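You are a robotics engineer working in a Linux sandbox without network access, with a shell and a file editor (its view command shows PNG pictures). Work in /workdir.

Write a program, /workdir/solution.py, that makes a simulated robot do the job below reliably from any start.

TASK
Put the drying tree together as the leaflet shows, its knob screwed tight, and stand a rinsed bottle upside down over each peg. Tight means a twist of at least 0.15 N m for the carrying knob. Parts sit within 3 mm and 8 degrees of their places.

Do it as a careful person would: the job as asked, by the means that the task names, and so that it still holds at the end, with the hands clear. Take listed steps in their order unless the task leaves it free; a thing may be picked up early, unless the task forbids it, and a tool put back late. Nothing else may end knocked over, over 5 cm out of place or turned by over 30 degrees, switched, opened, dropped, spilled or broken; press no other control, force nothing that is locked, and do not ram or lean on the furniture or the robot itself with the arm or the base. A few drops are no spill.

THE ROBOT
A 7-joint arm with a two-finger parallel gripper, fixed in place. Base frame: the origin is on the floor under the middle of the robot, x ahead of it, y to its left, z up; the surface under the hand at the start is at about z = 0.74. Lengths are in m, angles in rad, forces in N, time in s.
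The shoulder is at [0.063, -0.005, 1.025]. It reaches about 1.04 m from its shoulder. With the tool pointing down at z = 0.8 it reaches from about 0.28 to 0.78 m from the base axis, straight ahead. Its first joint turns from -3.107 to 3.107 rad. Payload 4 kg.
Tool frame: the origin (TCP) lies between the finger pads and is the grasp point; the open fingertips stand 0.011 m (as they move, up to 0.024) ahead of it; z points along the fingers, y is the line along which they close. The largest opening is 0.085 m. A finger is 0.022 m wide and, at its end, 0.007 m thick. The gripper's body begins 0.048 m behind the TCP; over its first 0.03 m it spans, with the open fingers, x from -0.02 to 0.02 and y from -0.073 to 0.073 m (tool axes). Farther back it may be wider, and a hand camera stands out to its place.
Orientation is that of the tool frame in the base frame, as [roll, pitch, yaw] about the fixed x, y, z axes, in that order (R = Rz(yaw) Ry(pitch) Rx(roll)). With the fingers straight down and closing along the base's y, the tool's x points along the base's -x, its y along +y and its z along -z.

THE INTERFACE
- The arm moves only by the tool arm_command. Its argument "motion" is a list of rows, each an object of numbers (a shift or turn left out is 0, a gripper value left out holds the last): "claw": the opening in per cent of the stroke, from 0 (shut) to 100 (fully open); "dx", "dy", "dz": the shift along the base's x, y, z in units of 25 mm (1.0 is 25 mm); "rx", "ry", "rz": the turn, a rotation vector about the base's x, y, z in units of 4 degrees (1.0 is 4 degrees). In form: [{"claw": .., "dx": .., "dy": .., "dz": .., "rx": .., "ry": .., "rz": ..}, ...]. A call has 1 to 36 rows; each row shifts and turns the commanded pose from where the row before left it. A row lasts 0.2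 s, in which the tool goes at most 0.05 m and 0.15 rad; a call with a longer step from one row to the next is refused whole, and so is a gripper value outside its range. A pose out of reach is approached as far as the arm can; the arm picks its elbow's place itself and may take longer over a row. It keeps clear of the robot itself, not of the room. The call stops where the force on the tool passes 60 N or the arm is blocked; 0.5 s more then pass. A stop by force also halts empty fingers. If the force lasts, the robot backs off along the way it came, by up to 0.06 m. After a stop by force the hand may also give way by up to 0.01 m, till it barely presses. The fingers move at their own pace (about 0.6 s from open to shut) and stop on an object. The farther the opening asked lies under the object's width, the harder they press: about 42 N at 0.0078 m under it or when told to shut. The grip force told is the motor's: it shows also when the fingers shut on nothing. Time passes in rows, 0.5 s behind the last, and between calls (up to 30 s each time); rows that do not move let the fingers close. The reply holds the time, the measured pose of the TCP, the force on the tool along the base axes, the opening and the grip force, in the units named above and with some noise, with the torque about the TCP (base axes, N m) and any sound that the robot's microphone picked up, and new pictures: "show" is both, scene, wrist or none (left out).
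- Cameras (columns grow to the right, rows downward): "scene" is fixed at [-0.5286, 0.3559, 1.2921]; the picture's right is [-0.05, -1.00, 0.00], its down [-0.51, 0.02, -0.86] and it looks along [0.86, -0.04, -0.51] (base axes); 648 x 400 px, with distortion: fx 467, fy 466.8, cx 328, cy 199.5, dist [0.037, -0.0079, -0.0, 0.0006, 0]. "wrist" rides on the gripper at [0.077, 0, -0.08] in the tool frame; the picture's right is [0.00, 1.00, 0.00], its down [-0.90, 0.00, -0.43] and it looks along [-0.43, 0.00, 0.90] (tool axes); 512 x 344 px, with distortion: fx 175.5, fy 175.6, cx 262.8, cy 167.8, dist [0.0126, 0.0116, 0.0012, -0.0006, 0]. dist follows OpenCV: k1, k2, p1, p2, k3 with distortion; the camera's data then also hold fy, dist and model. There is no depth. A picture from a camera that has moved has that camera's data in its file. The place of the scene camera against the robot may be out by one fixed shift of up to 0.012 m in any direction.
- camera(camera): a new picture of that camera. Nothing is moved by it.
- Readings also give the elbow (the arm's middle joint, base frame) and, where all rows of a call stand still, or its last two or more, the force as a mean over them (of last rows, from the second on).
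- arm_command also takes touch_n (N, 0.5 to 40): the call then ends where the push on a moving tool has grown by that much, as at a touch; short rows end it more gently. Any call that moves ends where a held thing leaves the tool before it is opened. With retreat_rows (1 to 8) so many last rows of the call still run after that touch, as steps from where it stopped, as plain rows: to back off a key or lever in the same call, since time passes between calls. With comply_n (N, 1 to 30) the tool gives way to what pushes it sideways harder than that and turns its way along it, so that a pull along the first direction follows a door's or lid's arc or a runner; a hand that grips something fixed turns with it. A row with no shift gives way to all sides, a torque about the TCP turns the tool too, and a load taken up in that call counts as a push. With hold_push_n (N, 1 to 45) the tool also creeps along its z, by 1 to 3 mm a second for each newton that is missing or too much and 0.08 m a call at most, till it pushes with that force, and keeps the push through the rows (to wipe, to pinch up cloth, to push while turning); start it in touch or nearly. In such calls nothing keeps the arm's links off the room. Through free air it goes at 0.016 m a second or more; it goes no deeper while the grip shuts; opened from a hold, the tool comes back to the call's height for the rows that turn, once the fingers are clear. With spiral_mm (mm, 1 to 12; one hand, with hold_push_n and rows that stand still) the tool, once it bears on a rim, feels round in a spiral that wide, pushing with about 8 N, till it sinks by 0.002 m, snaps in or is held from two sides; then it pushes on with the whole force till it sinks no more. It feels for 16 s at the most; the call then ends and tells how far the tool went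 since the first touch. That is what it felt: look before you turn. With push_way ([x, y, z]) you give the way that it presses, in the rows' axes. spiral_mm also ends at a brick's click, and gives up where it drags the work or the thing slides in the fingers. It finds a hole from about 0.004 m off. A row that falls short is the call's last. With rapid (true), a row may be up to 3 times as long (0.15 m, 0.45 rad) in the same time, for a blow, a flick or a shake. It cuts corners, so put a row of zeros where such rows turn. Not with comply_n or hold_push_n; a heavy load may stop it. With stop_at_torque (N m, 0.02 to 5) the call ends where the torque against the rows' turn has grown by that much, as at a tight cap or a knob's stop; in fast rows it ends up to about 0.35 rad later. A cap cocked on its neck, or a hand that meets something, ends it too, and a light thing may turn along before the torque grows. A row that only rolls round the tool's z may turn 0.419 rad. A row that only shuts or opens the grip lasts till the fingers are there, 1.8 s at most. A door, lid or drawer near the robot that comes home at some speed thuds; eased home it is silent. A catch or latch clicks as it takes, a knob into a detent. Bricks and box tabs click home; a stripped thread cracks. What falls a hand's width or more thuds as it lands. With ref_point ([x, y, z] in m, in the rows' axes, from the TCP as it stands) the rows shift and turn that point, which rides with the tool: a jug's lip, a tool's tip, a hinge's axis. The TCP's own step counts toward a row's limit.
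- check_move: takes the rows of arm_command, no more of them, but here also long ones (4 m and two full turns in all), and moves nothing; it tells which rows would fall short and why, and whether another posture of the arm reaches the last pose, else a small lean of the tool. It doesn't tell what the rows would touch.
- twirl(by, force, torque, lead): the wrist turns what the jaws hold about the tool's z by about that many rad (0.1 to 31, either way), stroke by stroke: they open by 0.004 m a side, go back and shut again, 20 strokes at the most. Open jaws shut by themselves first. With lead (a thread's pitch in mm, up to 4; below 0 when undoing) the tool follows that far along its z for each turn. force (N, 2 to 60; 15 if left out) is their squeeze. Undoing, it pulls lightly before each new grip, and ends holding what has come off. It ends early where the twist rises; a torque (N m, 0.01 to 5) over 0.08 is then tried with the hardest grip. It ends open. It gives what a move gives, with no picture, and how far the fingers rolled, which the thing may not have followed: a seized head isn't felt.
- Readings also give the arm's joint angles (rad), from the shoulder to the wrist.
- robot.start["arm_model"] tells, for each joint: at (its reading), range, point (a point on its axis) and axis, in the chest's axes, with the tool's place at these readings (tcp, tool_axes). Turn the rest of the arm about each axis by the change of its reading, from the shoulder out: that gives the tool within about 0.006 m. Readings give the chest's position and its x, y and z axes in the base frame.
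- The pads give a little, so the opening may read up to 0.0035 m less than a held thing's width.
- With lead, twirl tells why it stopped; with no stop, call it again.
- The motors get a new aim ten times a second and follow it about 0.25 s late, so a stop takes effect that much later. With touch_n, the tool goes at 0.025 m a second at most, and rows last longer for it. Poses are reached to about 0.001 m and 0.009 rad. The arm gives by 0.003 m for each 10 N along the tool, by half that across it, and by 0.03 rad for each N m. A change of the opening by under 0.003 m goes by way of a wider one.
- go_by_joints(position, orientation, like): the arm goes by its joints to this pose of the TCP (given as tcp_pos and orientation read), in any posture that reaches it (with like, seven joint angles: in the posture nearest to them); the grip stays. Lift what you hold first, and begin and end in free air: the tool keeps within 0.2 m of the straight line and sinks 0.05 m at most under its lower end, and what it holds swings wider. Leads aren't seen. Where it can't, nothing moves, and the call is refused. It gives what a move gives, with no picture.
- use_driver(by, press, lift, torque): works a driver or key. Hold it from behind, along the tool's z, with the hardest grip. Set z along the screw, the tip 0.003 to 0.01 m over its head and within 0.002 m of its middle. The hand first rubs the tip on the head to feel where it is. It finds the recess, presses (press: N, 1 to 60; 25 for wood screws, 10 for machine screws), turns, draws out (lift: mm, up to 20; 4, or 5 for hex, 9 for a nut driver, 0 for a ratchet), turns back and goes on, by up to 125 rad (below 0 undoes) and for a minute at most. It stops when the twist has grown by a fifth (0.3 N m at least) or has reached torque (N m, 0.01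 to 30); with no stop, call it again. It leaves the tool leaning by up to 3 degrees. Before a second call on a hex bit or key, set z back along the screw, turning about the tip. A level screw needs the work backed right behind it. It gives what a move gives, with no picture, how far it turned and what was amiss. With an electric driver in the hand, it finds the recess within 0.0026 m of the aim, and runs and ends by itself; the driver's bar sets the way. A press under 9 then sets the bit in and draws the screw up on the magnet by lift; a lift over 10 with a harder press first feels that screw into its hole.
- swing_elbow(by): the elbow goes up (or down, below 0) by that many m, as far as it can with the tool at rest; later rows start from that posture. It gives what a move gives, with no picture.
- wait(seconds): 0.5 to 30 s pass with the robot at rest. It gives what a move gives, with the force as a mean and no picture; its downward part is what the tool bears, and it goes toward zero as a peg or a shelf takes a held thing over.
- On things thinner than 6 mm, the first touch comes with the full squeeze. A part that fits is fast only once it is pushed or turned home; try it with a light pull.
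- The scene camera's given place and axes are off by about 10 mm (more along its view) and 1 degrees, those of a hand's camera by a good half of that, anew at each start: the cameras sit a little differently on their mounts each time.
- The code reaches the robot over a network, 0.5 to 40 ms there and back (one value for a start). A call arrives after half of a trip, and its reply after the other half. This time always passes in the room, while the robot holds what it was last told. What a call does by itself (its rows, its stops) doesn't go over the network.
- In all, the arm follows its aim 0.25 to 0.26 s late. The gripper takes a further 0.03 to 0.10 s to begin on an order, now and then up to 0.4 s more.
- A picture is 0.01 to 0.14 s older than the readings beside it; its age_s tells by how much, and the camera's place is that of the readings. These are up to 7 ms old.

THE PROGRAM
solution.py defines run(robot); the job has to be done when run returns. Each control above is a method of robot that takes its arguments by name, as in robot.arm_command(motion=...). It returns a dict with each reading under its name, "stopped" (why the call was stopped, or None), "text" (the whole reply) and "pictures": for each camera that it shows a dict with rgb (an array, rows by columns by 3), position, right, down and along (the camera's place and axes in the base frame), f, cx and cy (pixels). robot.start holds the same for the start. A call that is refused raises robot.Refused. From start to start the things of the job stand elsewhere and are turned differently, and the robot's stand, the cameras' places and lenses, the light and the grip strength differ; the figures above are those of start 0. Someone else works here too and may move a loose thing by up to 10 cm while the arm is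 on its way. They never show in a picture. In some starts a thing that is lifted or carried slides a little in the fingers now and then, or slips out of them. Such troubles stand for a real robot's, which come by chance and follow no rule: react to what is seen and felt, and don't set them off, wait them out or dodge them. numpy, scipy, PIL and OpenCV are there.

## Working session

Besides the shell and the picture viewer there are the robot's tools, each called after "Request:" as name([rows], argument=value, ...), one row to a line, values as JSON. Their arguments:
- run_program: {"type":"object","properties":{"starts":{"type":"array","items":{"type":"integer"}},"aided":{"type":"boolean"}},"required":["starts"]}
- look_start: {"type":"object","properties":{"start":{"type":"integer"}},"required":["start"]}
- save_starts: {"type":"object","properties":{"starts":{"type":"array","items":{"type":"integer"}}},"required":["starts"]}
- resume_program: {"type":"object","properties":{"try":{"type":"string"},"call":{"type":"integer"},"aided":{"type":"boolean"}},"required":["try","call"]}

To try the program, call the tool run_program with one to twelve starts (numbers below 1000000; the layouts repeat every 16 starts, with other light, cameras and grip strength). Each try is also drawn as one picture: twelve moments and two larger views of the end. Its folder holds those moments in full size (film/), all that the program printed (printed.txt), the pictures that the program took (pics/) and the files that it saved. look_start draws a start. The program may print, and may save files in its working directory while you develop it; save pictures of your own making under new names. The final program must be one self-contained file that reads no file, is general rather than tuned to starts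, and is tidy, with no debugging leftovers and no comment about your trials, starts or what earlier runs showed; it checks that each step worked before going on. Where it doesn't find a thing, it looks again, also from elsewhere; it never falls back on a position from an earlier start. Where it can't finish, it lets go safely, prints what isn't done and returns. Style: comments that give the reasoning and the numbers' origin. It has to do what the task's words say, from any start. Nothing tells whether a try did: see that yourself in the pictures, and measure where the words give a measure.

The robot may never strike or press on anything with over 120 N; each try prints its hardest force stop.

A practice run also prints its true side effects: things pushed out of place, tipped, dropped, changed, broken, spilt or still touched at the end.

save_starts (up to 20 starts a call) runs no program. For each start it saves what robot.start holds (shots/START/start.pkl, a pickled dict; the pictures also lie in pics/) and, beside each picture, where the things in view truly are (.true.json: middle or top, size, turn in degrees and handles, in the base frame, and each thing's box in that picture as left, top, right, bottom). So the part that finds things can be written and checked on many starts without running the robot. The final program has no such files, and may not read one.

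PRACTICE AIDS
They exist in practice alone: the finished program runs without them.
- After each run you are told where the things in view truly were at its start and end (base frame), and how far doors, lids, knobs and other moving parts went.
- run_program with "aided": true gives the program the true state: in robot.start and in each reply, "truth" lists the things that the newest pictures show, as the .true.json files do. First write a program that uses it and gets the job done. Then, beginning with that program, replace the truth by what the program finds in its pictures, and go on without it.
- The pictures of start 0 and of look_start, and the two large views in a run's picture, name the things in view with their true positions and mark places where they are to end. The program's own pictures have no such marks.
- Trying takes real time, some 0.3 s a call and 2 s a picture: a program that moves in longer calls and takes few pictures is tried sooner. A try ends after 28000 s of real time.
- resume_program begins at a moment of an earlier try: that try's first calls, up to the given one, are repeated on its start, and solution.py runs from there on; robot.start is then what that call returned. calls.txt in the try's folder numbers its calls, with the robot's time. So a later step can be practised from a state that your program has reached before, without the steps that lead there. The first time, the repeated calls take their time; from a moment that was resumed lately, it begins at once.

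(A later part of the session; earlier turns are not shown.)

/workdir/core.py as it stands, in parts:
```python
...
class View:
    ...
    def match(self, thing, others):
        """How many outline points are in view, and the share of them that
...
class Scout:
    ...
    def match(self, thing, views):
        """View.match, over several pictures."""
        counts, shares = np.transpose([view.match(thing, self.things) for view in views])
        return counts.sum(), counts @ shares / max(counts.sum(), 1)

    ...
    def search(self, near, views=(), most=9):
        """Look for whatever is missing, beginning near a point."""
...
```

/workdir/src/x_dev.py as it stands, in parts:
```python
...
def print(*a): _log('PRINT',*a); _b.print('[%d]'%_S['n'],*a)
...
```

Request:
run_program(starts=[3,4,5,6,7,8,9,10,11,12,13,14], aided=true)

```text
start 3: the program ran to its end; ended at 342 s after 133 calls; force stops 0; side effects: none; picture: runs/011_start3/film.png
truly, at the start (base frame, m): drip dish middle [0.302, 0.338, 0.821], turned -44.0 degrees; large peg star middle [0.225, 0.753, 0.771], turned 129.0 degrees; spacer sleeve middle [0.475, 0.295, 0.775], turned -66.0 degrees; small peg star middle [0.377, 0.608, 0.771], turned -82.0 degrees; rinsed bottle middle [0.042, 0.59, 0.764], turned -46.0 degrees; rinsed bottle middle [0.084, 0.547, 0.764], turned -46.0 degrees; rinsed bottle middle [0.125, 0.503, 0.764], turned -46.0 degrees; rinsed bottle middle [0.167, 0.46, 0.764], turned -46.0 degrees; rinsed bottle middle [0.434, 0.193, 0.764], turned -47.0 degrees; rinsed bottle middle [0.474, 0.149, 0.764], turned -47.0 degrees; rinsed bottle middle [0.515, 0.105, 0.764], turned -47.0 degrees; rinsed bottle middle [0.556, 0.061, 0.764], turned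 -47.0 degrees; carrying knob middle [0.425, 0.48, 0.774], turned -155.0 degrees; bottle tray middle [0.495, 0.127, 0.747], turned -47.0 degrees; bottle tray middle [0.104, 0.525, 0.747], turned -46.0 degrees; drying tree leaflet middle [0.659, 0.308, 0.873], turned -45.0 degrees
truly, at the end (base frame, m): drip dish middle [0.302, 0.338, 0.821], turned -44.0 degrees; large peg star middle [0.302, 0.338, 0.793], turned 45.0 degrees; spacer sleeve middle [0.302, 0.338, 0.827], turned -44.0 degrees; small peg star middle [0.377, 0.608, 0.771], turned -82.0 degrees; rinsed bottle middle [0.042, 0.59, 0.764], turned -46.0 degrees; rinsed bottle middle [0.084, 0.547, 0.764], turned -46.0 degrees; rinsed bottle middle [0.125, 0.503, 0.764], turned -46.0 degrees; rinsed bottle middle [0.167, 0.46, 0.764], turned -46.0 degrees; rinsed bottle middle [0.434, 0.193, 0.764], turned -47.0 degrees; rinsed bottle middle [0.474, 0.149, 0.764], turned -47.0 degrees; rinsed bottle middle [0.515, 0.105, 0.764], turned -47.0 degrees; rinsed bottle middle [0.556, 0.061, 0.764], turned -47.0 degrees; carrying knob middle [0.425, 0.48, 0.774], turned -155.0 degrees; bottle tray middle [0.495, 0.127, 0.747], turned -47.0 degrees; bottle tray middle [0.104, 0.525, 0.747], turned -46.0 degrees; drying tree leaflet middle [0.659, 0.308, 0.873], turned -45.0 degrees
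[95] Trouble: the spacer sleeve is not to be seen in its place
[107] Trouble: the spacer sleeve is no longer where it was
[116] Trouble: the spacer sleeve is no longer where it was
[126] Trouble: the spacer sleeve is no longer where it was
[132] Trouble: no spacer sleeve that can be gripped was found
[132] Trouble: no spacer sleeve that can be gripped was found
[132] Trouble: no spacer sleeve that can be gripped was found
[132] Trouble: no spacer sleeve that can be gripped was found
[132] Trouble: no spacer sleeve that can be gripped was found
[132] Trouble: no spacer sleeve that can be gripped was found
[132] Stopped: given up after 10 attempts
real 538s, sim 342s, 133 calls
[133] Not done: 1 x small peg star not in place; 8 x bottle not in place; 1 x carrying knob not in place; 1 x spacer sleeve not in place; knob not tight

start 4: the program ran to its end; ended at 419 s after 195 calls; force stops 0; side effects: none; picture: runs/011_start4/film.png
truly, at the start (base frame, m): drip dish middle [0.4, 0.373, 0.821], turned -45.0 degrees; large peg star middle [0.289, 0.784, 0.771], turned -26.0 degrees; spacer sleeve middle [0.54, 0.507, 0.775], turned 125.0 degrees; small peg star middle [0.485, 0.629, 0.771], turned -2.0 degrees; rinsed bottle middle [0.114, 0.638, 0.764], turned -55.0 degrees; rinsed bottle middle [0.148, 0.589, 0.764], turned -55.0 degrees; rinsed bottle middle [0.183, 0.539, 0.764], turned -55.0 degrees; rinsed bottle middle [0.217, 0.49, 0.764], turned -55.0 degrees; rinsed bottle middle [0.528, 0.254, 0.764], turned -49.0 degrees; rinsed bottle middle [0.567, 0.208, 0.764], turned -49.0 degrees; rinsed bottle middle [0.607, 0.163, 0.764], turned -49.0 degrees; rinsed bottle middle [0.646, 0.117, 0.764], turned -49.0 degrees; carrying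 knob middle [0.744, 0.1, 0.774], turned -139.0 degrees; bottle tray middle [0.166, 0.564, 0.747], turned -55.0 degrees
truly, at the end (base frame, m): drip dish middle [0.424, 0.326, 0.821], turned -48.0 degrees; large peg star middle [0.424, 0.326, 0.793], turned -139.0 degrees; spacer sleeve middle [0.359, 0.38, 0.767], turned 94.0 degrees; small peg star middle [0.485, 0.629, 0.771], turned -2.0 degrees; rinsed bottle middle [0.114, 0.638, 0.764], turned -55.0 degrees; rinsed bottle middle [0.148, 0.589, 0.764], turned -55.0 degrees; rinsed bottle middle [0.183, 0.539, 0.764], turned -55.0 degrees; rinsed bottle middle [0.217, 0.49, 0.764], turned -55.0 degrees; rinsed bottle middle [0.545, 0.227, 0.764], turned -46.0 degrees; rinsed bottle middle [0.586, 0.184, 0.764], turned -46.0 degrees; rinsed bottle middle [0.628, 0.141, 0.764], turned -46.0 degrees; rinsed bottle middle [0.669, 0.097, 0.764], turned -46.0 degrees; carrying knob middle [0.745, 0.099, 0.774], turned -139.0 degrees; bottle tray middle [0.166, 0.564, 0.747], turned -55.0 degrees
[79] Trouble: the spacer sleeve does not sit right
[93] Trouble: the dish is no longer where it was
[140] Trouble: the spacer sleeve caught 94 mm over its seat
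[171] Trouble: the spacer sleeve caught 94 mm over its seat
[182] Trouble: the spacer sleeve is no longer where it was
[193] Trouble: no spacer sleeve that can be gripped was found
[193] Trouble: no spacer sleeve that can be gripped was found
[193] Trouble: no spacer sleeve that can be gripped was found
[193] Trouble: no spacer sleeve that can be gripped was found
[193] Trouble: no spacer sleeve that can be gripped was found
[193] Stopped: given up after 10 attempts
real 640s, sim 419s, 195 calls
[195] Not done: 1 x small peg star not in place; 8 x bottle not in place; 1 x carrying knob not in place; 1 x spacer sleeve not in place; knob not tight

start 5: the program ran to its end; ended at 530 s after 147 calls; force stops 0; side effects: none; picture: runs/011_start5/film.png
truly, at the start (base frame, m): drip dish middle [0.416, -0.015, 0.821], turned -92.0 degrees; large peg star middle [0.586, 0.366, 0.771], turned -93.0 degrees; spacer sleeve middle [0.605, -0.012, 0.775], turned -25.0 degrees; small peg star middle [0.652, 0.191, 0.771], turned 86.0 degrees; rinsed bottle middle [0.385, 0.401, 0.764], turned -100.0 degrees; rinsed bottle middle [0.375, 0.341, 0.764], turned -100.0 degrees; rinsed bottle middle [0.365, 0.282, 0.764], turned -100.0 degrees; rinsed bottle middle [0.355, 0.223, 0.764], turned -100.0 degrees; rinsed bottle middle [0.386, -0.19, 0.764], turned -88.0 degrees; rinsed bottle middle [0.389, -0.25, 0.764], turned -88.0 degrees; rinsed bottle middle [0.391, -0.31, 0.764], turned -88.0 degrees; rinsed bottle middle [0.393, -0.37, 0.764], turned -88.0 degrees; carrying knob middle [0.505, -0.25, 0.774], turned -80.0 degrees; bottle tray middle [0.37, 0.312, 0.747], turned -100.0 degrees; strainer cup middle [0.345, 0.605, 0.771], turned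 -90.0 degrees; tap spigot middle [0.41, 0.605, 0.774], turned -90.0 degrees
truly, at the end (base frame, m): drip dish middle [0.416, -0.015, 0.821], turned -92.0 degrees; large peg star middle [0.416, -0.015, 0.793], turned -91.0 degrees; spacer sleeve middle [0.416, -0.016, 0.827], turned -4.0 degrees; small peg star middle [0.652, 0.191, 0.771], turned 86.0 degrees; rinsed bottle middle [0.385, 0.401, 0.764], turned -100.0 degrees; rinsed bottle middle [0.375, 0.341, 0.764], turned -100.0 degrees; rinsed bottle middle [0.365, 0.282, 0.764], turned -100.0 degrees; rinsed bottle middle [0.355, 0.223, 0.764], turned -100.0 degrees; rinsed bottle middle [0.386, -0.19, 0.764], turned -88.0 degrees; rinsed bottle middle [0.389, -0.25, 0.764], turned -88.0 degrees; rinsed bottle middle [0.391, -0.31, 0.764], turned -88.0 degrees; rinsed bottle middle [0.393, -0.37, 0.764], turned -88.0 degrees; carrying knob middle [0.505, -0.25, 0.774], turned -80.0 degrees; bottle tray middle [0.37, 0.312, 0.747], turned -100.0 degrees; strainer cup middle [0.345, 0.605, 0.771], turned -90.0 degrees; tap spigot middle [0.41, 0.605, 0.774], turned -90.0 degrees
[93] Trouble: the spacer sleeve is not to be seen in its place
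[146] Trouble: no spacer sleeve that can be gripped was found
[146] Trouble: no spacer sleeve that can be gripped was found
[146] Trouble: no spacer sleeve that can be gripped was found
[146] Trouble: no spacer sleeve that can be gripped was found
[146] Trouble: no spacer sleeve that can be gripped was found
[146] Trouble: no spacer sleeve that can be gripped was found
[146] Trouble: no spacer sleeve that can be gripped was found
[146] Trouble: no spacer sleeve that can be gripped was found
[146] Trouble: no spacer sleeve that can be gripped was found
[146] Stopped: given up after 10 attempts
real 796s, sim 530s, 147 calls
[147] Not done: 1 x small peg star not in place; 8 x bottle not in place; 1 x carrying knob not in place; 1 x spacer sleeve not in place; knob not tight

start 6: the program ran to its end; ended at 1117 s after 421 calls; force stops 0; side effects: dt knob on the floor; picture: runs/011_start6/film.png
truly, at the start (base frame, m): drip dish middle [0.346, 0.467, 0.821], turned -45.0 degrees; large peg star middle [0.294, 0.777, 0.771], turned -96.0 degrees; spacer sleeve middle [0.504, 0.39, 0.775], turned 72.0 degrees; small peg star middle [0.468, 0.651, 0.771], turned -64.0 degrees; rinsed bottle middle [0.064, 0.708, 0.764], turned -58.0 degrees; rinsed bottle middle [0.095, 0.657, 0.764], turned -58.0 degrees; rinsed bottle middle [0.127, 0.606, 0.764], turned -58.0 degrees; rinsed bottle middle [0.158, 0.555, 0.764], turned -58.0 degrees; rinsed bottle middle [0.431, 0.29, 0.764], turned -44.0 degrees; rinsed bottle middle [0.474, 0.248, 0.764], turned -44.0 degrees; rinsed bottle middle [0.517, 0.207, 0.764], turned -44.0 degrees; rinsed bottle middle [0.56, 0.165, 0.764], turned -44.0 degrees; carrying knob middle [0.656, 0.088, 0.774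], turned -161.0 degrees; bottle tray middle [0.495, 0.228, 0.747], turned -44.0 degrees; drying tree leaflet middle [0.704, 0.414, 0.873], turned -45.0 degrees
truly, at the end (base frame, m): drip dish middle [0.346, 0.467, 0.821], turned -45.0 degrees; large peg star middle [0.346, 0.467, 0.793], turned -49.0 degrees; spacer sleeve middle [0.347, 0.467, 0.827], turned 44.0 degrees; small peg star middle [0.347, 0.467, 0.893], turned -46.0 degrees; rinsed bottle middle [0.064, 0.708, 0.764], turned -58.0 degrees; rinsed bottle middle [0.095, 0.657, 0.764], turned -58.0 degrees; rinsed bottle middle [0.127, 0.606, 0.764], turned -58.0 degrees; rinsed bottle middle [0.158, 0.555, 0.764], turned -58.0 degrees; rinsed bottle middle [0.431, 0.29, 0.764], turned -44.0 degrees; rinsed bottle middle [0.474, 0.248, 0.764], turned -44.0 degrees; rinsed bottle middle [0.517, 0.207, 0.764], turned -44.0 degrees; rinsed bottle middle [0.56, 0.165, 0.764], turned -44.0 degrees; carrying knob middle [0.037, 0.265, 0.013], turned 83.0 degrees; bottle tray middle [0.495, 0.228, 0.747], turned -44.0 degrees; drying tree leaflet middle [0.704, 0.414, 0.873], turned -45.0 degrees
k is left out: no free pose within reach
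[257] A look is left out: no free pose within reach
[257] A look is left out: no free pose within reach
[257] Trouble: no carrying knob that can be gripped was found
[278] A look is left out: no free pose within reach
[286] A look is left out: no free pose within reach
[286] A look is left out: no free pose within reach
[286] A look is left out: no free pose within reach
[286] A look is left out: no free pose within reach
[286] A look is left out: no free pose within reach
[286] A look is left out: no free pose within reach
[286] Trouble: no carrying knob that can be gripped was found
[310] A look is left out: no free pose within reach
[320] A look is left out: no free pose within reach
[320] A look is left out: no free pose within reach
[320] A look is left out: no free pose within reach
[320] A look is left out: no free pose within reach
[320] A look is left out: no free pose within reach
[320] A look is left out: no free pose within reach
[320] Trouble: no carrying knob that can be gripped was found
[343] A look is left out: no free pose within reach
[354] A look is left out: no free pose within reach
[354] A look is left out: no free pose within reach
[354] A look is left out: no free pose within reach
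[354] A look is left out: no free pose within reach
[354] A look is left out: no free pose within reach
[354] A look is left out: no free pose within reach
[354] Trouble: no carrying knob that can be gripped was found
[377] A look is left out: no free pose within reach
[388] A look is left out: no free pose within reach
[388] A look is left out: no free pose within reach
[388] A look is left out: no free pose within reach
[388] A look is left out: no free pose within reach
[388] A look is left out: no free pose within reach
[388] A look is left out: no free pose within reach
[388] Trouble: no carrying knob that can be gripped was found
[411] A look is left out: no free pose within reach
[420] A look is left out: no free pose within reach
[420] A look is left out: no free pose within reach
[420] A look is left out: no free pose within reach
[420] A look is left out: no free pose within reach
[420] A look is left out: no free pose within reach
[420] A look is left out: no free pose within reach
[420] Trouble: no carrying knob that can be gripped was found
[420] Stopped: given up after 10 attempts
real 1163s, sim 1117s, 421 calls
[421] Not done: 8 x bottle not in place; 1 x carrying knob not in place; knob not tight

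start 7: the program ran to its end; ended at 220 s after 74 calls; force stops 0; side effects: none; picture: runs/011_start7/film.png
truly, at the start (base frame, m): drip dish middle [0.453, 0.361, 0.821], turned -45.0 degrees; large peg star middle [0.283, 0.715, 0.771], turned -144.0 degrees; spacer sleeve middle [0.726, -0.032, 0.775], turned -101.0 degrees; small peg star middle [0.477, 0.59, 0.771], turned 22.0 degrees; rinsed bottle middle [0.109, 0.611, 0.764], turned -46.0 degrees; rinsed bottle middle [0.151, 0.568, 0.764], turned -46.0 degrees; rinsed bottle middle [0.192, 0.524, 0.764], turned -46.0 degrees; rinsed bottle middle [0.234, 0.481, 0.764], turned -46.0 degrees; rinsed bottle middle [0.522, 0.187, 0.764], turned -47.0 degrees; rinsed bottle middle [0.563, 0.143, 0.764], turned -47.0 degrees; rinsed bottle middle [0.603, 0.099, 0.764], turned -47.0 degrees; rinsed bottle middle [0.644, 0.055, 0.764], turned -47.0 degrees; carrying knob middle [0.7, 0.189, 0.774], turned -1.0 degrees; bottle tray middle [0.172, 0.546, 0.747], turned -46.0 degrees; strainer cup middle [-0.042, 0.742, 0.771], turned -45.0 degrees; tap spigot middle [0.004, 0.788, 0.774], turned -45.0 degrees
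truly, at the end (base frame, m): drip dish middle [0.453, 0.361, 0.821], turned -45.0 degrees; large peg star middle [0.453, 0.36, 0.793], turned -133.0 degrees; spacer sleeve middle [0.726, -0.032, 0.775], turned -101.0 degrees; small peg star middle [0.477, 0.59, 0.771], turned 22.0 degrees; rinsed bottle middle [0.109, 0.611, 0.764], turned -46.0 degrees; rinsed bottle middle [0.151, 0.568, 0.764], turned -46.0 degrees; rinsed bottle middle [0.192, 0.524, 0.764], turned -46.0 degrees; rinsed bottle middle [0.234, 0.481, 0.764], turned -46.0 degrees; rinsed bottle middle [0.522, 0.187, 0.764], turned -47.0 degrees; rinsed bottle middle [0.563, 0.143, 0.764], turned -47.0 degrees; rinsed bottle middle [0.603, 0.099, 0.764], turned -47.0 degrees; rinsed bottle middle [0.644, 0.055, 0.764], turned -47.0 degrees; carrying knob middle [0.7, 0.189, 0.774], turned -1.0 degrees; bottle tray middle [0.172, 0.546, 0.747], turned -46.0 degrees; strainer cup middle [-0.042, 0.742, 0.771], turned -45.0 degrees; tap spigot middle [0.004, 0.788, 0.774], turned -45.0 degrees
[72] Trouble: no spacer sleeve that can be gripped was found
[72] Trouble: no spacer sleeve that can be gripped was found
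[72] Trouble: no spacer sleeve that can be gripped was found
[72] Trouble: no spacer sleeve that can be gripped was found
[72] Trouble: no spacer sleeve that can be gripped was found
[72] Trouble: no spacer sleeve that can be gripped was found
[72] Trouble: no spacer sleeve that can be gripped was found
[72] Trouble: no spacer sleeve that can be gripped was found
[72] Trouble: no spacer sleeve that can be gripped was found
[72] Trouble: no spacer sleeve that can be gripped was found
[72] Stopped: given up after 10 attempts
real 465s, sim 220s, 74 calls
[74] Not done: 1 x small peg star not in place; 8 x bottle not in place; 1 x carrying knob not in place; 1 x spacer sleeve not in place; knob not tight

start 8: the program ran to its end; ended at 328 s after 104 calls; force stops 0; side effects: none; picture: runs/011_start8/film.png
truly, at the start (base frame, m): drip dish middle [0.317, 0.395, 0.821], turned -44.0 degrees; large peg star middle [0.189, 0.76, 0.771], turned -44.0 degrees; spacer sleeve middle [0.489, 0.332, 0.775], turned 81.0 degrees; small peg star middle [0.335, 0.661, 0.771], turned -19.0 degrees; rinsed bottle middle [0.041, 0.633, 0.764], turned -49.0 degrees; rinsed bottle middle [0.08, 0.587, 0.764], turned -49.0 degrees; rinsed bottle middle [0.119, 0.542, 0.764], turned -49.0 degrees; rinsed bottle middle [0.158, 0.496, 0.764], turned -49.0 degrees; rinsed bottle middle [0.408, 0.235, 0.764], turned -45.0 degrees; rinsed bottle middle [0.451, 0.192, 0.764], turned -45.0 degrees; rinsed bottle middle [0.493, 0.15, 0.764], turned -45.0 degrees; rinsed bottle middle [0.536, 0.108, 0.764], turned -45.0 degrees; carrying knob middle [0.4, 0.526, 0.774], turned 133.0 degrees; bottle tray middle [0.472, 0.171, 0.747], turned -45.0 degrees;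 drying tree leaflet middle [0.703, 0.342, 0.873], turned -44.0 degrees; bottle tray middle [0.099, 0.565, 0.747], turned -49.0 degrees
truly, at the end (base frame, m): drip dish middle [0.317, 0.395, 0.821], turned -44.0 degrees; large peg star middle [0.317, 0.395, 0.793], turned -43.0 degrees; spacer sleeve middle [0.318, 0.395, 0.827], turned 137.0 degrees; small peg star middle [0.335, 0.661, 0.771], turned -19.0 degrees; rinsed bottle middle [0.041, 0.633, 0.764], turned -49.0 degrees; rinsed bottle middle [0.08, 0.587, 0.764], turned -49.0 degrees; rinsed bottle middle [0.119, 0.542, 0.764], turned -49.0 degrees; rinsed bottle middle [0.158, 0.496, 0.764], turned -49.0 degrees; rinsed bottle middle [0.408, 0.235, 0.764], turned -45.0 degrees; rinsed bottle middle [0.451, 0.192, 0.764], turned -45.0 degrees; rinsed bottle middle [0.493, 0.15, 0.764], turned -45.0 degrees; rinsed bottle middle [0.536, 0.108, 0.764], turned -45.0 degrees; carrying knob middle [0.4, 0.526, 0.774], turned 133.0 degrees; bottle tray middle [0.472, 0.171, 0.747], turned -45.0 degrees; drying tree leaflet middle [0.703, 0.342, 0.873], turned -44.0 degrees; bottle tray middle [0.099, 0.565, 0.747], turned -49.0 degrees
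[82] Trouble: the spacer sleeve is not to be seen in its place
[102] Trouble: no spacer sleeve that can be gripped was found
[102] Trouble: no spacer sleeve that can be gripped was found
[102] Trouble: no spacer sleeve that can be gripped was found
[102] Trouble: no spacer sleeve that can be gripped was found
[102] Trouble: no spacer sleeve that can be gripped was found
[102] Trouble: no spacer sleeve that can be gripped was found
[102] Trouble: no spacer sleeve that can be gripped was found
[102] Trouble: no spacer sleeve that can be gripped was found
[102] Trouble: no spacer sleeve that can be gripped was found
[102] Stopped: given up after 10 attempts
real 533s, sim 328s, 104 calls
[104] Not done: 1 x small peg star not in place; 8 x bottle not in place; 1 x carrying knob not in place; 1 x spacer sleeve not in place; knob not tight

start 9: the program ran to its end; ended at 623 s after 221 calls; force stops 0; side effects: none; picture: runs/011_start9/film.png
truly, at the start (base frame, m): drip dish middle [0.372, 0.28, 0.821], turned -44.0 degrees; large peg star middle [0.274, 0.641, 0.771], turned -147.0 degrees; spacer sleeve middle [0.53, 0.438, 0.775], turned -129.0 degrees; small peg star middle [0.447, 0.516, 0.771], turned -122.0 degrees; rinsed bottle middle [0.074, 0.543, 0.764], turned -44.0 degrees; rinsed bottle middle [0.117, 0.501, 0.764], turned -44.0 degrees; rinsed bottle middle [0.16, 0.46, 0.764], turned -44.0 degrees; rinsed bottle middle [0.203, 0.418, 0.764], turned -44.0 degrees; rinsed bottle middle [0.486, 0.092, 0.764], turned -38.0 degrees; rinsed bottle middle [0.533, 0.054, 0.764], turned -38.0 degrees; rinsed bottle middle [0.58, 0.017, 0.764], turned -38.0 degrees; rinsed bottle middle [0.627, -0.02, 0.764], turned -38.0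 degrees; carrying knob middle [0.541, 0.217, 0.774], turned -52.0 degrees; bottle tray middle [0.557, 0.036, 0.747], turned -38.0 degrees; drying tree leaflet middle [0.739, 0.237, 0.873], turned -45.0 degrees
truly, at the end (base frame, m): drip dish middle [0.373, 0.28, 0.821], turned -44.0 degrees; large peg star middle [0.373, 0.279, 0.793], turned 138.0 degrees; spacer sleeve middle [0.372, 0.28, 0.827], turned -134.0 degrees; small peg star middle [0.372, 0.28, 0.893], turned -133.0 degrees; rinsed bottle middle [0.075, 0.543, 0.764], turned -45.0 degrees; rinsed bottle middle [0.118, 0.501, 0.764], turned -44.0 degrees; rinsed bottle middle [0.161, 0.459, 0.764], turned -44.0 degrees; rinsed bottle middle [0.204, 0.418, 0.764], turned -44.0 degrees; rinsed bottle middle [0.486, 0.092, 0.764], turned -38.0 degrees; rinsed bottle middle [0.532, 0.054, 0.764], turned -38.0 degrees; rinsed bottle middle [0.581, 0.019, 0.764], turned -38.0 degrees; rinsed bottle middle [0.46, 0.282, 0.825], turned 32.0 degrees; carrying knob middle [0.373, 0.28, 0.921], turned -54.0 degrees; bottle tray middle [0.556, 0.036, 0.747], turned -38.0 degrees; drying tree leaflet middle [0.739, 0.237, 0.873], turned -45.0 degrees
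[176] Trouble: the bottle does not sit right
[184] Trouble: no free pose within reach
[184] Trouble: no free pose within reach
[184] Trouble: no free pose within reach
[200] Trouble: no free pose within reach
[200] Trouble: no free pose within reach
[200] Trouble: no free pose within reach
[214] Trouble: no free pose within reach
[214] Trouble: no free pose within reach
[214] Trouble: no free pose within reach
[214] Stopped: given up after 10 attempts
real 839s, sim 623s, 221 calls
[221] Not done: 8 x bottle not in place

start 10: the program ran to its end; ended at 997 s after 440 calls; force stops 0; side effects: none; picture: runs/011_start10/film.png
truly, at the start (base frame, m): drip dish middle [0.315, 0.343, 0.821], turned -44.0 degrees; large peg star middle [0.172, 0.751, 0.771], turned 124.0 degrees; spacer sleeve middle [0.59, -0.035, 0.775], turned -145.0 degrees; small peg star middle [0.309, 0.628, 0.771], turned -53.0 degrees; rinsed bottle middle [-0.01, 0.641, 0.764], turned -56.0 degrees; rinsed bottle middle [0.024, 0.591, 0.764], turned -56.0 degrees; rinsed bottle middle [0.057, 0.542, 0.764], turned -56.0 degrees; rinsed bottle middle [0.091, 0.492, 0.764], turned -56.0 degrees; rinsed bottle middle [0.409, 0.182, 0.764], turned -45.0 degrees; rinsed bottle middle [0.451, 0.14, 0.764], turned -45.0 degrees; rinsed bottle middle [0.493, 0.098, 0.764], turned -45.0 degrees; rinsed bottle middle [0.536, 0.055, 0.764], turned -45.0 degrees; carrying knob middle [0.443, 0.484, 0.774], turned -91.0 degrees; bottle tray middle [0.041, 0.567, 0.747], turned -56.0 degrees
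truly, at the end (base frame, m): drip dish middle [0.315, 0.343, 0.821], turned -44.0 degrees; large peg star middle [0.314, 0.344, 0.793], turned 138.0 degrees; spacer sleeve middle [0.315, 0.343, 0.827], turned -135.0 degrees; small peg star middle [0.315, 0.343, 0.893], turned -43.0 degrees; rinsed bottle middle [0.319, 0.26, 0.825], turned 6.0 degrees; rinsed bottle middle [0.31, 0.43, 0.825], turned -119.0 degrees; rinsed bottle middle [0.23, 0.339, 0.825], turned -131.0 degrees; rinsed bottle middle [0.399, 0.349, 0.825], turned 50.0 degrees; rinsed bottle middle [0.346, 0.314, 0.925], turned 15.0 degrees; rinsed bottle middle [0.283, 0.313, 0.925], turned 10.0 degrees; rinsed bottle middle [0.282, 0.373, 0.925], turned -119.0 degrees; rinsed bottle middle [0.345, 0.375, 0.925], turned -73.0 degrees; carrying knob middle [0.315, 0.343, 0.921], turned -74.0 degrees; bottle tray middle [0.04, 0.567, 0.747], turned -56.0 degrees
[289] Trouble: go_by_joints was refused: it found no way there; nothing moved
[295] Trouble: go_by_joints was refused: it found no way there; nothing moved
[301] Trouble: go_by_joints was refused: it found no way there; nothing moved
[324] Trouble: go_by_joints was refused: it found no way there; nothing moved
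[356] Trouble: go_by_joints was refused: it found no way there; nothing moved
[362] Trouble: go_by_joints was refused: it found no way there; nothing moved
[367] Trouble: go_by_joints was refused: it found no way there; nothing moved
real 1371s, sim 997s, 440 calls
[440] The tree and all its bottles are up.

start 11: the program ran to its end; ended at 1261 s after 517 calls; force stops 0; side effects: none; picture: runs/011_start11/film.png
truly, at the start (base frame, m): drip dish middle [0.431, 0.361, 0.821], turned -44.0 degrees; large peg star middle [0.326, 0.759, 0.771], turned 163.0 degrees; spacer sleeve middle [0.584, 0.443, 0.775], turned 26.0 degrees; small peg star middle [0.502, 0.604, 0.771], turned -127.0 degrees; rinsed bottle middle [0.124, 0.631, 0.764], turned -36.0 degrees; rinsed bottle middle [0.173, 0.596, 0.764], turned -36.0 degrees; rinsed bottle middle [0.222, 0.561, 0.764], turned -36.0 degrees; rinsed bottle middle [0.27, 0.526, 0.764], turned -36.0 degrees; rinsed bottle middle [0.545, 0.155, 0.764], turned -44.0 degrees; rinsed bottle middle [0.588, 0.114, 0.764], turned -44.0 degrees; rinsed bottle middle [0.631, 0.072, 0.764], turned -44.0 degrees; rinsed bottle middle [0.674, 0.03, 0.764], turned -44.0 degrees; carrying knob middle [0.708, 0.162, 0.774], turned 43.0 degrees; bottle tray middle [0.197, 0.578, 0.747], turned -36.0 degrees
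truly, at the end (base frame, m): drip dish middle [0.43, 0.361, 0.821], turned -44.0 degrees; large peg star middle [0.431, 0.361, 0.793], turned 45.0 degrees; spacer sleeve middle [0.43, 0.361, 0.827], turned 45.0 degrees; small peg star middle [0.431, 0.361, 0.893], turned -135.0 degrees; rinsed bottle middle [0.515, 0.362, 0.825], turned 29.0 degrees; rinsed bottle middle [0.431, 0.446, 0.825], turned -122.0 degrees; rinsed bottle middle [0.431, 0.276, 0.825], turned 17.0 degrees; rinsed bottle middle [0.399, 0.391, 0.925], turned -104.0 degrees; rinsed bottle middle [0.461, 0.33, 0.925], turned -1.0 degrees; rinsed bottle middle [0.462, 0.391, 0.925], turned -32.0 degrees; rinsed bottle middle [0.398, 0.331, 0.925], turned 12.0 degrees; rinsed bottle middle [0.344, 0.36, 0.825], turned -91.0 degrees; carrying knob middle [0.43, 0.361, 0.921], turned 28.0 degrees; bottle tray middle [0.197, 0.578, 0.747], turned -36.0 degrees
[321] Trouble: the dish is no longer where it was
[343] Trouble: the dish is no longer where it was
[380] Trouble: the dish is no longer where it was
[469] Trouble: the bottle does not sit right
real 1583s, sim 1261s, 517 calls
[517] The tree and all its bottles are up.

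start 12: the program ran to its end; ended at 916 s after 367 calls; force stops 0; side effects: none; picture: runs/011_start12/film.png
truly, at the start (base frame, m): drip dish middle [0.382, 0.29, 0.821], turned -45.0 degrees; large peg star middle [0.257, 0.674, 0.771], turned -51.0 degrees; spacer sleeve middle [0.594, 0.15, 0.775], turned 141.0 degrees; small peg star middle [0.406, 0.576, 0.771], turned 126.0 degrees; rinsed bottle middle [0.097, 0.526, 0.764], turned -54.0 degrees; rinsed bottle middle [0.132, 0.478, 0.764], turned -54.0 degrees; rinsed bottle middle [0.168, 0.429, 0.764], turned -54.0 degrees; rinsed bottle middle [0.203, 0.381, 0.764], turned -54.0 degrees; rinsed bottle middle [0.476, 0.114, 0.764], turned -49.0 degrees; rinsed bottle middle [0.515, 0.069, 0.764], turned -49.0 degrees; rinsed bottle middle [0.555, 0.024, 0.764], turned -49.0 degrees; rinsed bottle middle [0.594, -0.022, 0.764], turned -49.0 degrees; carrying knob middle [0.356, 0.11, 0.774], turned 151.0 degrees; bottle tray middle [0.15, 0.454, 0.747], turned -54.0 degrees
truly, at the end (base frame, m): drip dish middle [0.382, 0.29, 0.821], turned -45.0 degrees; large peg star middle [0.382, 0.29, 0.793], turned -45.0 degrees; spacer sleeve middle [0.382, 0.291, 0.827], turned 135.0 degrees; small peg star middle [0.382, 0.291, 0.893], turned 135.0 degrees; rinsed bottle middle [0.467, 0.29, 0.825], turned 32.0 degrees; rinsed bottle middle [0.381, 0.375, 0.825], turned -117.0 degrees; rinsed bottle middle [0.41, 0.323, 0.925], turned -149.0 degrees; rinsed bottle middle [0.414, 0.261, 0.925], turned 33.0 degrees; rinsed bottle middle [0.349, 0.321, 0.925], turned -118.0 degrees; rinsed bottle middle [0.349, 0.259, 0.925], turned -1.0 degrees; rinsed bottle middle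 [0.38, 0.203, 0.825], turned 32.0 degrees; rinsed bottle middle [0.295, 0.289, 0.825], turned -120.0 degrees; carrying knob middle [0.382, 0.29, 0.921], turned 137.0 degrees; bottle tray middle [0.15, 0.455, 0.747], turned -54.0 degrees
real 1230s, sim 916s, 367 calls
[367] The tree and all its bottles are up.

start 13: the program ran to its end; ended at 889 s after 366 calls; force stops 0; side effects: none; picture: runs/011_start13/film.png
truly, at the start (base frame, m): drip dish middle [0.398, -0.033, 0.821], turned -90.0 degrees; large peg star middle [0.583, 0.294, 0.771], turned -46.0 degrees; spacer sleeve middle [0.504, -0.185, 0.775], turned -172.0 degrees; small peg star middle [0.611, 0.038, 0.771], turned 13.0 degrees; rinsed bottle middle [0.347, 0.383, 0.764], turned -90.0 degrees; rinsed bottle middle [0.348, 0.323, 0.764], turned -90.0 degrees; rinsed bottle middle [0.348, 0.263, 0.764], turned -90.0 degrees; rinsed bottle middle [0.349, 0.203, 0.764], turned -90.0 degrees; rinsed bottle middle [0.368, -0.21, 0.764], turned -90.0 degrees; rinsed bottle middle [0.368, -0.27, 0.764], turned -90.0 degrees; rinsed bottle middle [0.368, -0.33, 0.764], turned -90.0 degrees; rinsed bottle middle [0.368, -0.39, 0.764], turned -90.0 degrees; carrying knob middle [0.488, -0.36, 0.774], turned 62.0 degrees; bottle tray middle [0.348, 0.293, 0.747], turned -90.0 degrees
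truly, at the end (base frame, m): drip dish middle [0.398, -0.033, 0.821], turned -90.0 degrees; large peg star middle [0.399, -0.033, 0.793], turned -92.0 degrees; spacer sleeve middle [0.398, -0.033, 0.827], turned 178.0 degrees; small peg star middle [0.398, -0.033, 0.893], turned -2.0 degrees; rinsed bottle middle [0.338, 0.028, 0.825], turned 178.0 degrees; rinsed bottle middle [0.336, -0.092, 0.825], turned 2.0 degrees; rinsed bottle middle [0.354, -0.032, 0.925], turned -12.0 degrees; rinsed bottle middle [0.397, 0.011, 0.925], turned -147.0 degrees; rinsed bottle middle [0.397, -0.078, 0.925], turned -32.0 degrees; rinsed bottle middle [0.441, -0.032, 0.925], turned 163.0 degrees; rinsed bottle middle [0.46, 0.026, 0.825], turned 176.0 degrees; rinsed bottle middle [0.458, -0.097, 0.825], turned -17.0 degrees; carrying knob middle [0.398, -0.033, 0.921], turned 103.0 degrees; bottle tray middle [0.348, 0.295, 0.747], turned -89.0 degrees
real 1208s, sim 889s, 366 calls
[366] The tree and all its bottles are up.

start 14: the program ran to its end; ended at 1091 s after 438 calls; force stops 0; side effects: none; picture: runs/011_start14/film.png
truly, at the start (base frame, m): drip dish middle [0.344, 0.436, 0.821], turned -42.0 degrees; large peg star middle [0.213, 0.833, 0.771], turned 85.0 degrees; spacer sleeve middle [0.642, 0.255, 0.775], turned 78.0 degrees; small peg star middle [0.457, 0.69, 0.771], turned 176.0 degrees; rinsed bottle middle [0.018, 0.72, 0.764], turned -52.0 degrees; rinsed bottle middle [0.055, 0.673, 0.764], turned -52.0 degrees; rinsed bottle middle [0.092, 0.626, 0.764], turned -52.0 degrees; rinsed bottle middle [0.129, 0.579, 0.764], turned -52.0 degrees; rinsed bottle middle [0.473, 0.267, 0.764], turned -50.0 degrees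; rinsed bottle middle [0.511, 0.221, 0.764], turned -50.0 degrees; rinsed bottle middle [0.55, 0.175, 0.764], turned -50.0 degrees; rinsed bottle middle [0.588, 0.13, 0.764], turned -50.0 degrees; carrying knob middle [0.579, 0.335, 0.774], turned 26.0 degrees; bottle tray middle [0.073, 0.65, 0.747], turned -52.0 degrees
truly, at the end (base frame, m): drip dish middle [0.344, 0.436, 0.821], turned -42.0 degrees; large peg star middle [0.343, 0.436, 0.793], turned 139.0 degrees; spacer sleeve middle [0.344, 0.437, 0.827], turned 139.0 degrees; small peg star middle [0.344, 0.436, 0.893], turned 138.0 degrees; rinsed bottle middle [0.428, 0.444, 0.825], turned 17.0 degrees; rinsed bottle middle [0.348, 0.349, 0.825], turned -15.0 degrees; rinsed bottle middle [0.339, 0.523, 0.825], turned -122.0 degrees; rinsed bottle middle [0.257, 0.432, 0.825], turned -119.0 degrees; rinsed bottle middle [0.376, 0.409, 0.925], turned 16.0 degrees; rinsed bottle middle [0.31, 0.465, 0.925], turned -103.0 degrees; rinsed bottle middle [0.373, 0.47, 0.925], turned -31.0 degrees; rinsed bottle middle [0.315, 0.404, 0.925], turned 20.0 degrees; carrying knob middle [0.344, 0.436, 0.921], turned 12.0 degrees; bottle tray middle [0.074, 0.648, 0.747], turned -52.0 degrees
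[387] Trouble: the bottle does not sit right
real 1398s, sim 1091s, 438 calls
[438] The tree and all its bottles are up.
```

```bash
cd /workdir && cat > lg.py <<'E'
# python3 lg.py run from to : log lines between call numbers
import sys,re
run,a,b=sys.argv[1],int(sys.argv[2]),int(sys.argv[3]); n=0; pat=sys.argv[4] if len(sys.argv)>4 else ''
for l in open(f'runs/{run}/log.txt'):
    m=re.match(r'  (\d+) ',l)
    if m: n=int(m.group(1))
    if a<=n<=b and re.search(pat,l): print(re.sub(r'\s+',' ',l.replace('arm_c','').replace(': the force on the tool changed by as much as was asked; the commanded pose',''))[:190])
E
python3 lg.py 011_start3 76 95; echo; python3 lg.py 011_start4 66 79 'TRACK|PRINT|pic'; echo;  python3 lg.py 011_start5 80 93 'TRACK|PRINT|pic'; echo; python3 lg.py 011_start8 69 82 'TRACK|PRINT|pic'
```

```text
 76 176s go_by d [ 18.3 25. -40. ] q [0.92, 0.3, -0.04, 1.63, 0.01, 1.22, 1.77] z268.5 F [-0.3, 0.4, -0.7] w28.0 
 77 176s pic d [0.1 0.1 0. ] z268.5 F [0.09, 0.1, -0.44] w28.0 
 HELD spacer [ 0.4 0.3 -0. ] lean 0.3/0 yaw -0.1 72/0.99 change [-0.2 0.6 -0.5 -0.1 0.2 0.5] 
 TREE drip d [-0.2 0.9 0.1] lean 0.0/0 yaw -0.5 171/1.00 large [-0. 0.7 0.1] lean 0.5/0 yaw 0.1 223/0.97 
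 78 178s touch d [ -1.9 -1. -25.7] res [-1.2 -0.5 0.2 0.3 -0.1 0.2] z242.8 F [-0.2, 0.2, 0.4] w28.0 
 79 179s pic d [ 0.4 -0.3 -0.1] z242.7 F [-0.16, 0.07, -0.41] w28.0 
 HELD spacer [0.2 0.3 0.3] lean 0.3/0 yaw -0.2 72/0.97 change [-0.2 0.1 -0.1 0.1 -0. -0.2] 
 TREE drip d [-0.1 0.8 0.1] lean 0.0/0 yaw -0.5 184/1.00 large [-0.2 0.5 0.1] lean 0.6/0 yaw 0.0 229/0.98 
 80 181s touch d [ 2.6 1.5 -16. ] res [ 1.9 0.9 0.1 0.3 -0.1 0.3] z226.7 F [-0.2, -0.5, -0.3] w28.0 
 81 183s touch d [-1.4 -1.2 -7.5] res [ 0.5 -0.3 -0.4 -0.2 0. -0.2] z219.2 F [0.3, 0.7, -0.7] w28.0 
 82 184s touch d [ -1.5 1.1 -13.2] res [-1. 0.8 -0.6 -0.4 -0.2 -0.2] z206.0 F [2.2, 1.0, 0.1] w28.0 
 83 188s touch d [ 1.2 0. -79. ] res [ 0.2 0.8 1.4 0. 0. -0.1] z127.0 F [-1.1, -1.6, -0.4] w28.0 
 84 190s touch d [ 0.1 -0.9 -4. ] res [ 0.3 -0.1 1.4 0.1 -0. -0.1] z123.0 F [-0.3, -0.3, 0.3] w28.0 stopped in row 6 now lies on the ro stopped in row 6:the force on the tool changed by as m
 85 191s claw0 d [0. 0. 0.] z123.0 F [0.22, 0.3, -0.06] w28.0 
 86 191s pic d [0. 0. 0.] z123.0 F [-0.16, 0.16, 0.15] w28.0 
 HELD spacer [-0.5 1. -0.2] lean 0.4/0 yaw 1.0 27/0.93 change [ 0.7 0.1 0.8 -0.2 -0.1 -0.5] 
 TREE drip d [-0.2 1. 0.1] lean 0.0/0 yaw -0.5 251/1.00 large [-0.2 0.9 0.4] lean 0.3/0 yaw 0.1 365/0.99 
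 87 193s claw47 d [-0.1 0. 0. ] z123.0 F [-0.03, -0.12, -0.02] w40.3 
 88 195s d [ 0.7 -2.2 143.8] res [ 0.7 -2.2 -1.7 0.1 -0. -0. ] z266.8 F [1.2, 0.3, 0.1] w40.3 
 89 196s pic d [ 0.3 0.2 -0.3] z266.5 F [0.19, -0.01, 0.09] w40.3 
 TREE drip d [-0.2 0.8 0.1] lean 0.0/0 yaw -0.5 190/1.00 large [-0.2 0.8 0.4] lean 0.5/0 yaw 0.1 229/0.99 
 TRACK spacer [-0.2 0.8 0.1] lean 0.0/0 yaw -0.5 16/0.88 off [ 0. 0. -0.] 
 90 197s d [-0.6 3.2 13.7] res [-0.5 0.9 0.2 0.1 -0. -0.1] z280.2 F [-1.1, -0.1, -0.6] w40.3 
 91 198s pic d [-0.2 -0.2 -0.5] z279.7 F [-0.02, -0.38, -0.08] w40.3 
 92 204s go_by d [ 0.3 -0.3 0.4] q [0.95, 0.28, 0.0, 1.61, -0.0, 1.25, -0.16] z280.1 F [-0.5, -0.3, 0.3] w40.3 
 93 205s pic d [ 0.5 -0.3 0.1] z280.2 F [0.03, -0.17, 0.13] w40.3 
 94 211s go_by d [-0.1 -0.3 0.2] q [0.95, 0.28, -0.0, 1.61, 0.0, 1.25, -2.08] z280.4 F [0.1, -0.1, 0.0] w40.3 
 95 212s pic d [0.1 0. 0. ] z280.4 F [0.33, -0.2, -0.18] w40.3 
 TREE drip d [-0.1 0.6 0.1] lean 0.0/0 yaw -0.5 180/1.00 large [-0.1 0.5 0.4] lean 0.5/0 yaw 0.2 224/0.97 
 TREE drip d [-0.2 0.9 0.1] lean 0.0/0 yaw -0.5 181/1.00 large [-0.3 0.9 0.4] lean 0.5/0 yaw 0.1 235/0.91 
 TREE drip d [-0.2 0.7 0.1] lean 0.0/0 yaw -0.5 183/1.00 large [-0.1 0.7 0.4] lean 0.4/0 yaw 0.1 227/0.98 
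 TRACK spacer [-0.2 0.7 0.1] lean 0.0/0 yaw -0.5 18/0.83 21/0.71 16/0.81 off [ 0. 0. -0.] 
PRINT Trouble: the spacer sleeve is not to be seen in its place 

 70 164s pic d [0. 0. 0.] z123.5 F [-0.02, -0.37, -0.14] w27.7 
 73 169s pic d [-0.2 -0.3 -0.5] z267.3 F [-0.05, -0.12, 0.13] w40.4 
 TRACK spacer [ 0.3 -0.4 -0.3] lean 0.0/0 yaw -1.1 20/1.00 off [ 0. 0. -0.] 
 75 172s pic d [-0.2 0.1 -0.2] z279.8 F [0.21, 0.27, 0.05] w40.4 
 77 180s pic d [ 0. 0. -0.3] z279.9 F [-0.07, 0.16, 0.13] w40.4 
 79 186s pic d [0.1 0. 0.1] z279.9 F [-0.21, -0.32, -0.05] w40.4 
 TRACK spacer [ 5.1 -0.9 -1.7] lean 8.5/0 yaw -0.6 10/0.90 23/0.61 20/0.45 off [ 4.8 -0.6 -1.5] 
PRINT Trouble: the spacer sleeve does not sit right 

 84 181s pic d [0. 0. 0.] z125.2 F [-0.04, 2.44, -0.23] w27.8 
 87 186s pic d [ 0.2 0.1 -0.3] z269.8 F [-0.35, 0.1, 0.0] w40.4 
 TRACK spacer [ 0.1 0.6 -0.2] lean 0.0/0 yaw 1.6 16/1.00 off [-0. 0. -0.] 
 89 188s pic d [ 0.1 -0.1 -0.3] z279.9 F [-0.15, -0.2, -0.1] w40.4 
 91 195s pic d [0. 0. 0.] z279.9 F [0.04, -0.15, 0.13] w40.4 
 93 202s pic d [ 0. 0. -0.1] z280.0 F [-0.22, 0.02, 0.01] w40.4 
 TRACK spacer [ 0.3 0.5 -0.1] lean 0.0/0 yaw 1.6 14/1.00 18/0.83 16/0.62 off [-0. -0. -0.] 
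PRINT Trouble: the spacer sleeve is not to be seen in its place 

 73 169s pic d [0. 0. 0.2] z123.4 F [0.65, 0.0, -0.34] w28.0 
 76 174s pic d [ 0. 0. -0.5] z269.0 F [0.05, -0.16, -0.19] w40.5 
 TRACK spacer [-1.2 0.3 0. ] lean 0.0/0 yaw 0.2 19/0.79 off [-0. -0. -0.] 
 78 178s pic d [-0.1 -0.1 -0.2] z279.8 F [-0.18, -0.03, -0.39] w40.5 
 80 185s pic d [0. 0. 0.] z279.8 F [-0.06, 0.01, 0.24] w40.5 
 82 192s pic d [ 0.2 0. -0.1] z279.9 F [-0.11, -0.3, 0.07] w40.5 
 TRACK spacer [-1.4 0.2 0. ] lean 0.0/0 yaw 0.2 11/1.00 18/0.78 16/0.88 off [-0. 0. -0.] 
PRINT Trouble: the spacer sleeve is not to be seen in its place 
```

```bash
cd /workdir && grep -n "TAKE carry" -A45 runs/011_start6/log.txt | cut -c1-170 | sed 's/  */ /g' | head -50
```

```text
141:TAKE carrying knob [655.8 86. 774.3] lean 0 real 411s
142- 101 230s arm_c claw45 d [0. 0. 0.1] z234.5 F [0.0, 0.11, -0.26] w37.9 
143- 102 233s go_by d [-15. -23.2 43.9] q [0.96, 0.3, -0.06, 1.61, -0.04, 1.06, 0.3] z278.4 F [-0.3, 0.9, 0.2] w37.9 
144- 103 236s go_by d [ 293.2 -196.3 -38.5] q [0.66, 0.72, 0.0, 1.16, 0.55, 1.4, 1.21] z239.9 F [0.0, -0.4, -0.8] w37.9 
145- 104 238s go_by d [ 62.4 -118.7 -92.7] q [0.41, 0.87, 0.01, 1.16, 0.55, 1.24, 1.21] z147.2 F [0.7, 0.0, -0.1] w37.9 
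146- 105 240s arm_c pic d [ 1.1 -1.4 0. ] z147.2 F [0.04, -0.14, -0.07] w37.9 
147- TRACK carryi [ 0.2 -1.8 -0.2] lean 0.2/0 82/1.00
148- SETTLE carryi [ 0.2 -1.6 -0. ] lean 0.0/0 82/1.00
149- 107 241s arm_c d [-1. 1.3 -0.2] res [-0.8 0.5 0.1 -0.1 -0. 0. ] z147.0 F [0.5, -0.4, -0.3] w37.9 
150- 108 244s arm_c touch d [ 1. -0.9 -80. ] res [ 0.2 -0.4 0.1 -0.1 -0. -0.1] z67.0 F [-0.2, 0.7, 0.1] w37.9 
151- 109 245s arm_c claw0 d [0.2 1. 0.6] z67.6 F [0.22, 0.0, 0.63] w25.9 
152- 110 247s arm_c d [ 0.3 -0.8 78. ] res [ 0.3 -0.8 -1.4 0.3 0.4 0.2] z145.6 F [0.6, 0.8, -0.3] w25.9 
153-PUT at [ 0. 0. 154.] slant 30 camz -0.50
154- 111 251s go_by d [-61.7 119.9 92.4] q [0.65, 0.73, -0.01, 1.15, 0.55, 1.4, 1.21] z238.0 F [0.3, 0.1, -1.4] w25.9 
155- 112 254s go_by d [-252.1 221.3 73.6] q [1.29, 0.3, 0.02, 1.64, 0.57, 0.99, 1.81] z311.6 F [-0.2, 0.8, -0.5] w25.9 
156- 113 255s go_by d [ -0.8 31.4 -47.3] q [1.27, 0.4, 0.0, 1.63, 0.58, 0.9, 1.81] z264.3 F [-0.6, -0.1, -0.2] w25.9 
157- 114 256s arm_c pic d [ 0. -0.1 0.2] z264.5 F [0.17, 0.12, -0.23] w25.9 
158- HELD carryi [ 5.6 1.8 -5.4] lean 0.2/0 84/0.94 change [-1.4 0.2 5.8 -0.1 -0.2 0. ] SLID
159- TREE drip d [ 0.8 -0.7 0.1] lean 0.0/0 yaw -0.2 100/1.00 large [ 0.4 -0. -0.3] lean 0.4/0 yaw -0.2 168/1.00 small [-0. -0.6 -0.7] lean 0.1/0 yaw -0.2 224/0.99
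160- 115 258s arm_c touch d [ -3.5 -0.4 -20.5] res [ 0.1 0.1 -0. 0.1 0.2 -0. ] z244.0 F [0.4, 0.3, -1.0] w25.9 
161- 116 259s arm_c pic d [-0.1 0.2 0.4] z244.4 F [0.19, 0.18, -0.25] w25.9 
162- HELD carryi [ 4.6 1.7 -4.7] lean 0.2/0 83/0.88 change [ 0.2 -0. 0.1 0. 0. -0. ] 
163- TREE drip d [ 0.7 -1. 0. ] lean 0.0/0 yaw -0.2 113/1.00 large [ 0.4 -0.3 -0.3] lean 0.5/0 yaw -0.2 200/1.00 small [-0. -0.9 -0.5] lean 0.1/0 yaw -0.3 220/1.00
164- 117 261s arm_c touch d [ 0.1 -0.6 -14.8] res [ 0.1 0. 0.5 -0.1 -0.1 -0.1] z229.6 F [0.8, -0.2, 1.5] w25.9 
165- 118 262s arm_c touch d [-0.5 0.2 0. ] res [-0.4 0.2 4.5 -0.1 -0.4 -0. ] z229.6 F [-0.2, 1.2, 1.1] w25.9 stopped in row 3: the force on the tool changed by as 
166- 119 263s arm_c claw0 d [0. 0. 0.] z229.6 F [0.22, -0.33, 0.41] w25.9 
167- 120 264s arm_c pic d [0. 0.1 0. ] z229.6 F [0.18, -0.02, 0.23] w25.9 
168- HELD carryi [ 5.2 1.1 -4.6] lean 0.2/0 79/0.94 change [ 0.6 -0.1 -0.1 0. 0.2 -0. ] 
169- TREE drip d [ 0.8 -0.9 0. ] lean 0.0/0 yaw -0.2 115/1.00 large [ 0.4 -0.3 -0.4] lean 0.6/0 yaw -0.2 213/1.00 small [-0. -0.7 -0.7] lean 0.1/0 yaw -0.2 239/1.00
170- 121 265s arm_c claw45 d [ 1. -0.2 0. ] z229.6 F [0.05, -0.09, 0.43] w38.5 heard:thud
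171- 122 266s arm_c d [-0.7 -0.9 34.8] res [-0.7 -0.9 0.1 0.1 -0.1 0.1] z264.4 F [-0.6, -0.1, 0.5] w38.5 heard:thud, thud
172- 123 267s arm_c pic d [ 0.2 -0.1 -0.6] z263.8 F [0.28, 0.14, -0.03] w38.5 
173- TREE drip d [ 0.7 -1. 0. ] lean 0.0/0 yaw -0.2 110/1.00 large [ 0.5 -1.2 -0.4] lean 0.7/0 yaw 0.1 179/0.99 small [-0.2 -0.9 -0.5] lean 0.0/0 yaw 0.1 197/1.00
174- TRACK carryi [309.7 201. 915. ] lean 0.0/90 82/0.00 off [ 0. 0. -0.]
175- 124 269s go_by d [ 1. -31.8 48.4] q [1.27, 0.29, -0.01, 1.65, 0.59, 1.0, 1.79] z312.2 F [-0.3, 0.6, -0.3] w38.5 
176- 125 271s go_by d [ 8.6 35.2 -32.5] q [1.02, 0.6, 0.01, 1.12, -0.0, 1.43, 1.7] z279.7 F [0.6, 0.5, 0.1] w38.5 
177- 126 272s arm_c pic d [ 0. -0.2 0.4] z280.1 F [-0.04, 0.15, -0.55] w38.5 
178- 127 278s go_by d [-17.3 -28.1 53.1] q [1.03, 0.49, 0.02, 1.12, -0.01, 1.53, -0.22] z333.2 F [0.2, -0.2, 0.5] w38.5 
179- 128 280s go_by d [ 17.3 28.8 -53.8] q [1.02, 0.6, 0.02, 1.11, -0.01, 1.43, -0.22] z279.4 F [-0.1, -0.3, 0.4] w38.5 
180- 129 280s arm_c pic d [ 0. -0.4 0.6] z280.0 F [-0.32, -0.22, -0.46] w38.5 
181- 130 287s go_by d [-17.5 -28.5 53.1] q [1.03, 0.49, 0.02, 1.12, -0.01, 1.53, -2.14] z333.1 F [0.0, -0.4, -0.2] w38.5 
182- 131 288s go_by d [ 17.4 28.5 -53.3] q [1.03, 0.6, 0.02, 1.12, -0.02, 1.43, -2.14] z279.8 F [0.1, -0.5, -0.1] w38.5 
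183- 132 288s arm_c pic d [0. 0. 0.2] z280.0 F [-0.13, 0.14, 0.06] w38.5 
184- TREE drip d [ 0.4 -1. 0. ] lean 0.0/0 yaw -0.2 150/1.00 large [-0.1 -1.1 -0.5] lean 0.8/0 yaw 0.0 127/0.99 small [ 0. -1. -0.5] lean 0.1/0 yaw 0.5 110/1.00
185- TREE drip d [ 0.8 -0.6 0. ] lean 0.0/0 yaw -0.2 152/1.00 large [ 0.4 -0.7 -0.5] lean 0.8/0 yaw 0.1 138/1.00 small [-0.2 -1.1 -0.4] lean 0.1/0 yaw 0.3 70/1.00
186- TREE drip d [ 0.8 -1.4 0. ] lean 0.0/0 yaw -0.2 148/1.00 large [ 0.4 -1.4 -0.5] lean 0.7/0 yaw 0.1 136/0.98 small [-0.2 -1. -0.3] lean 0.1/0 yaw 0.2 102/0.99
```

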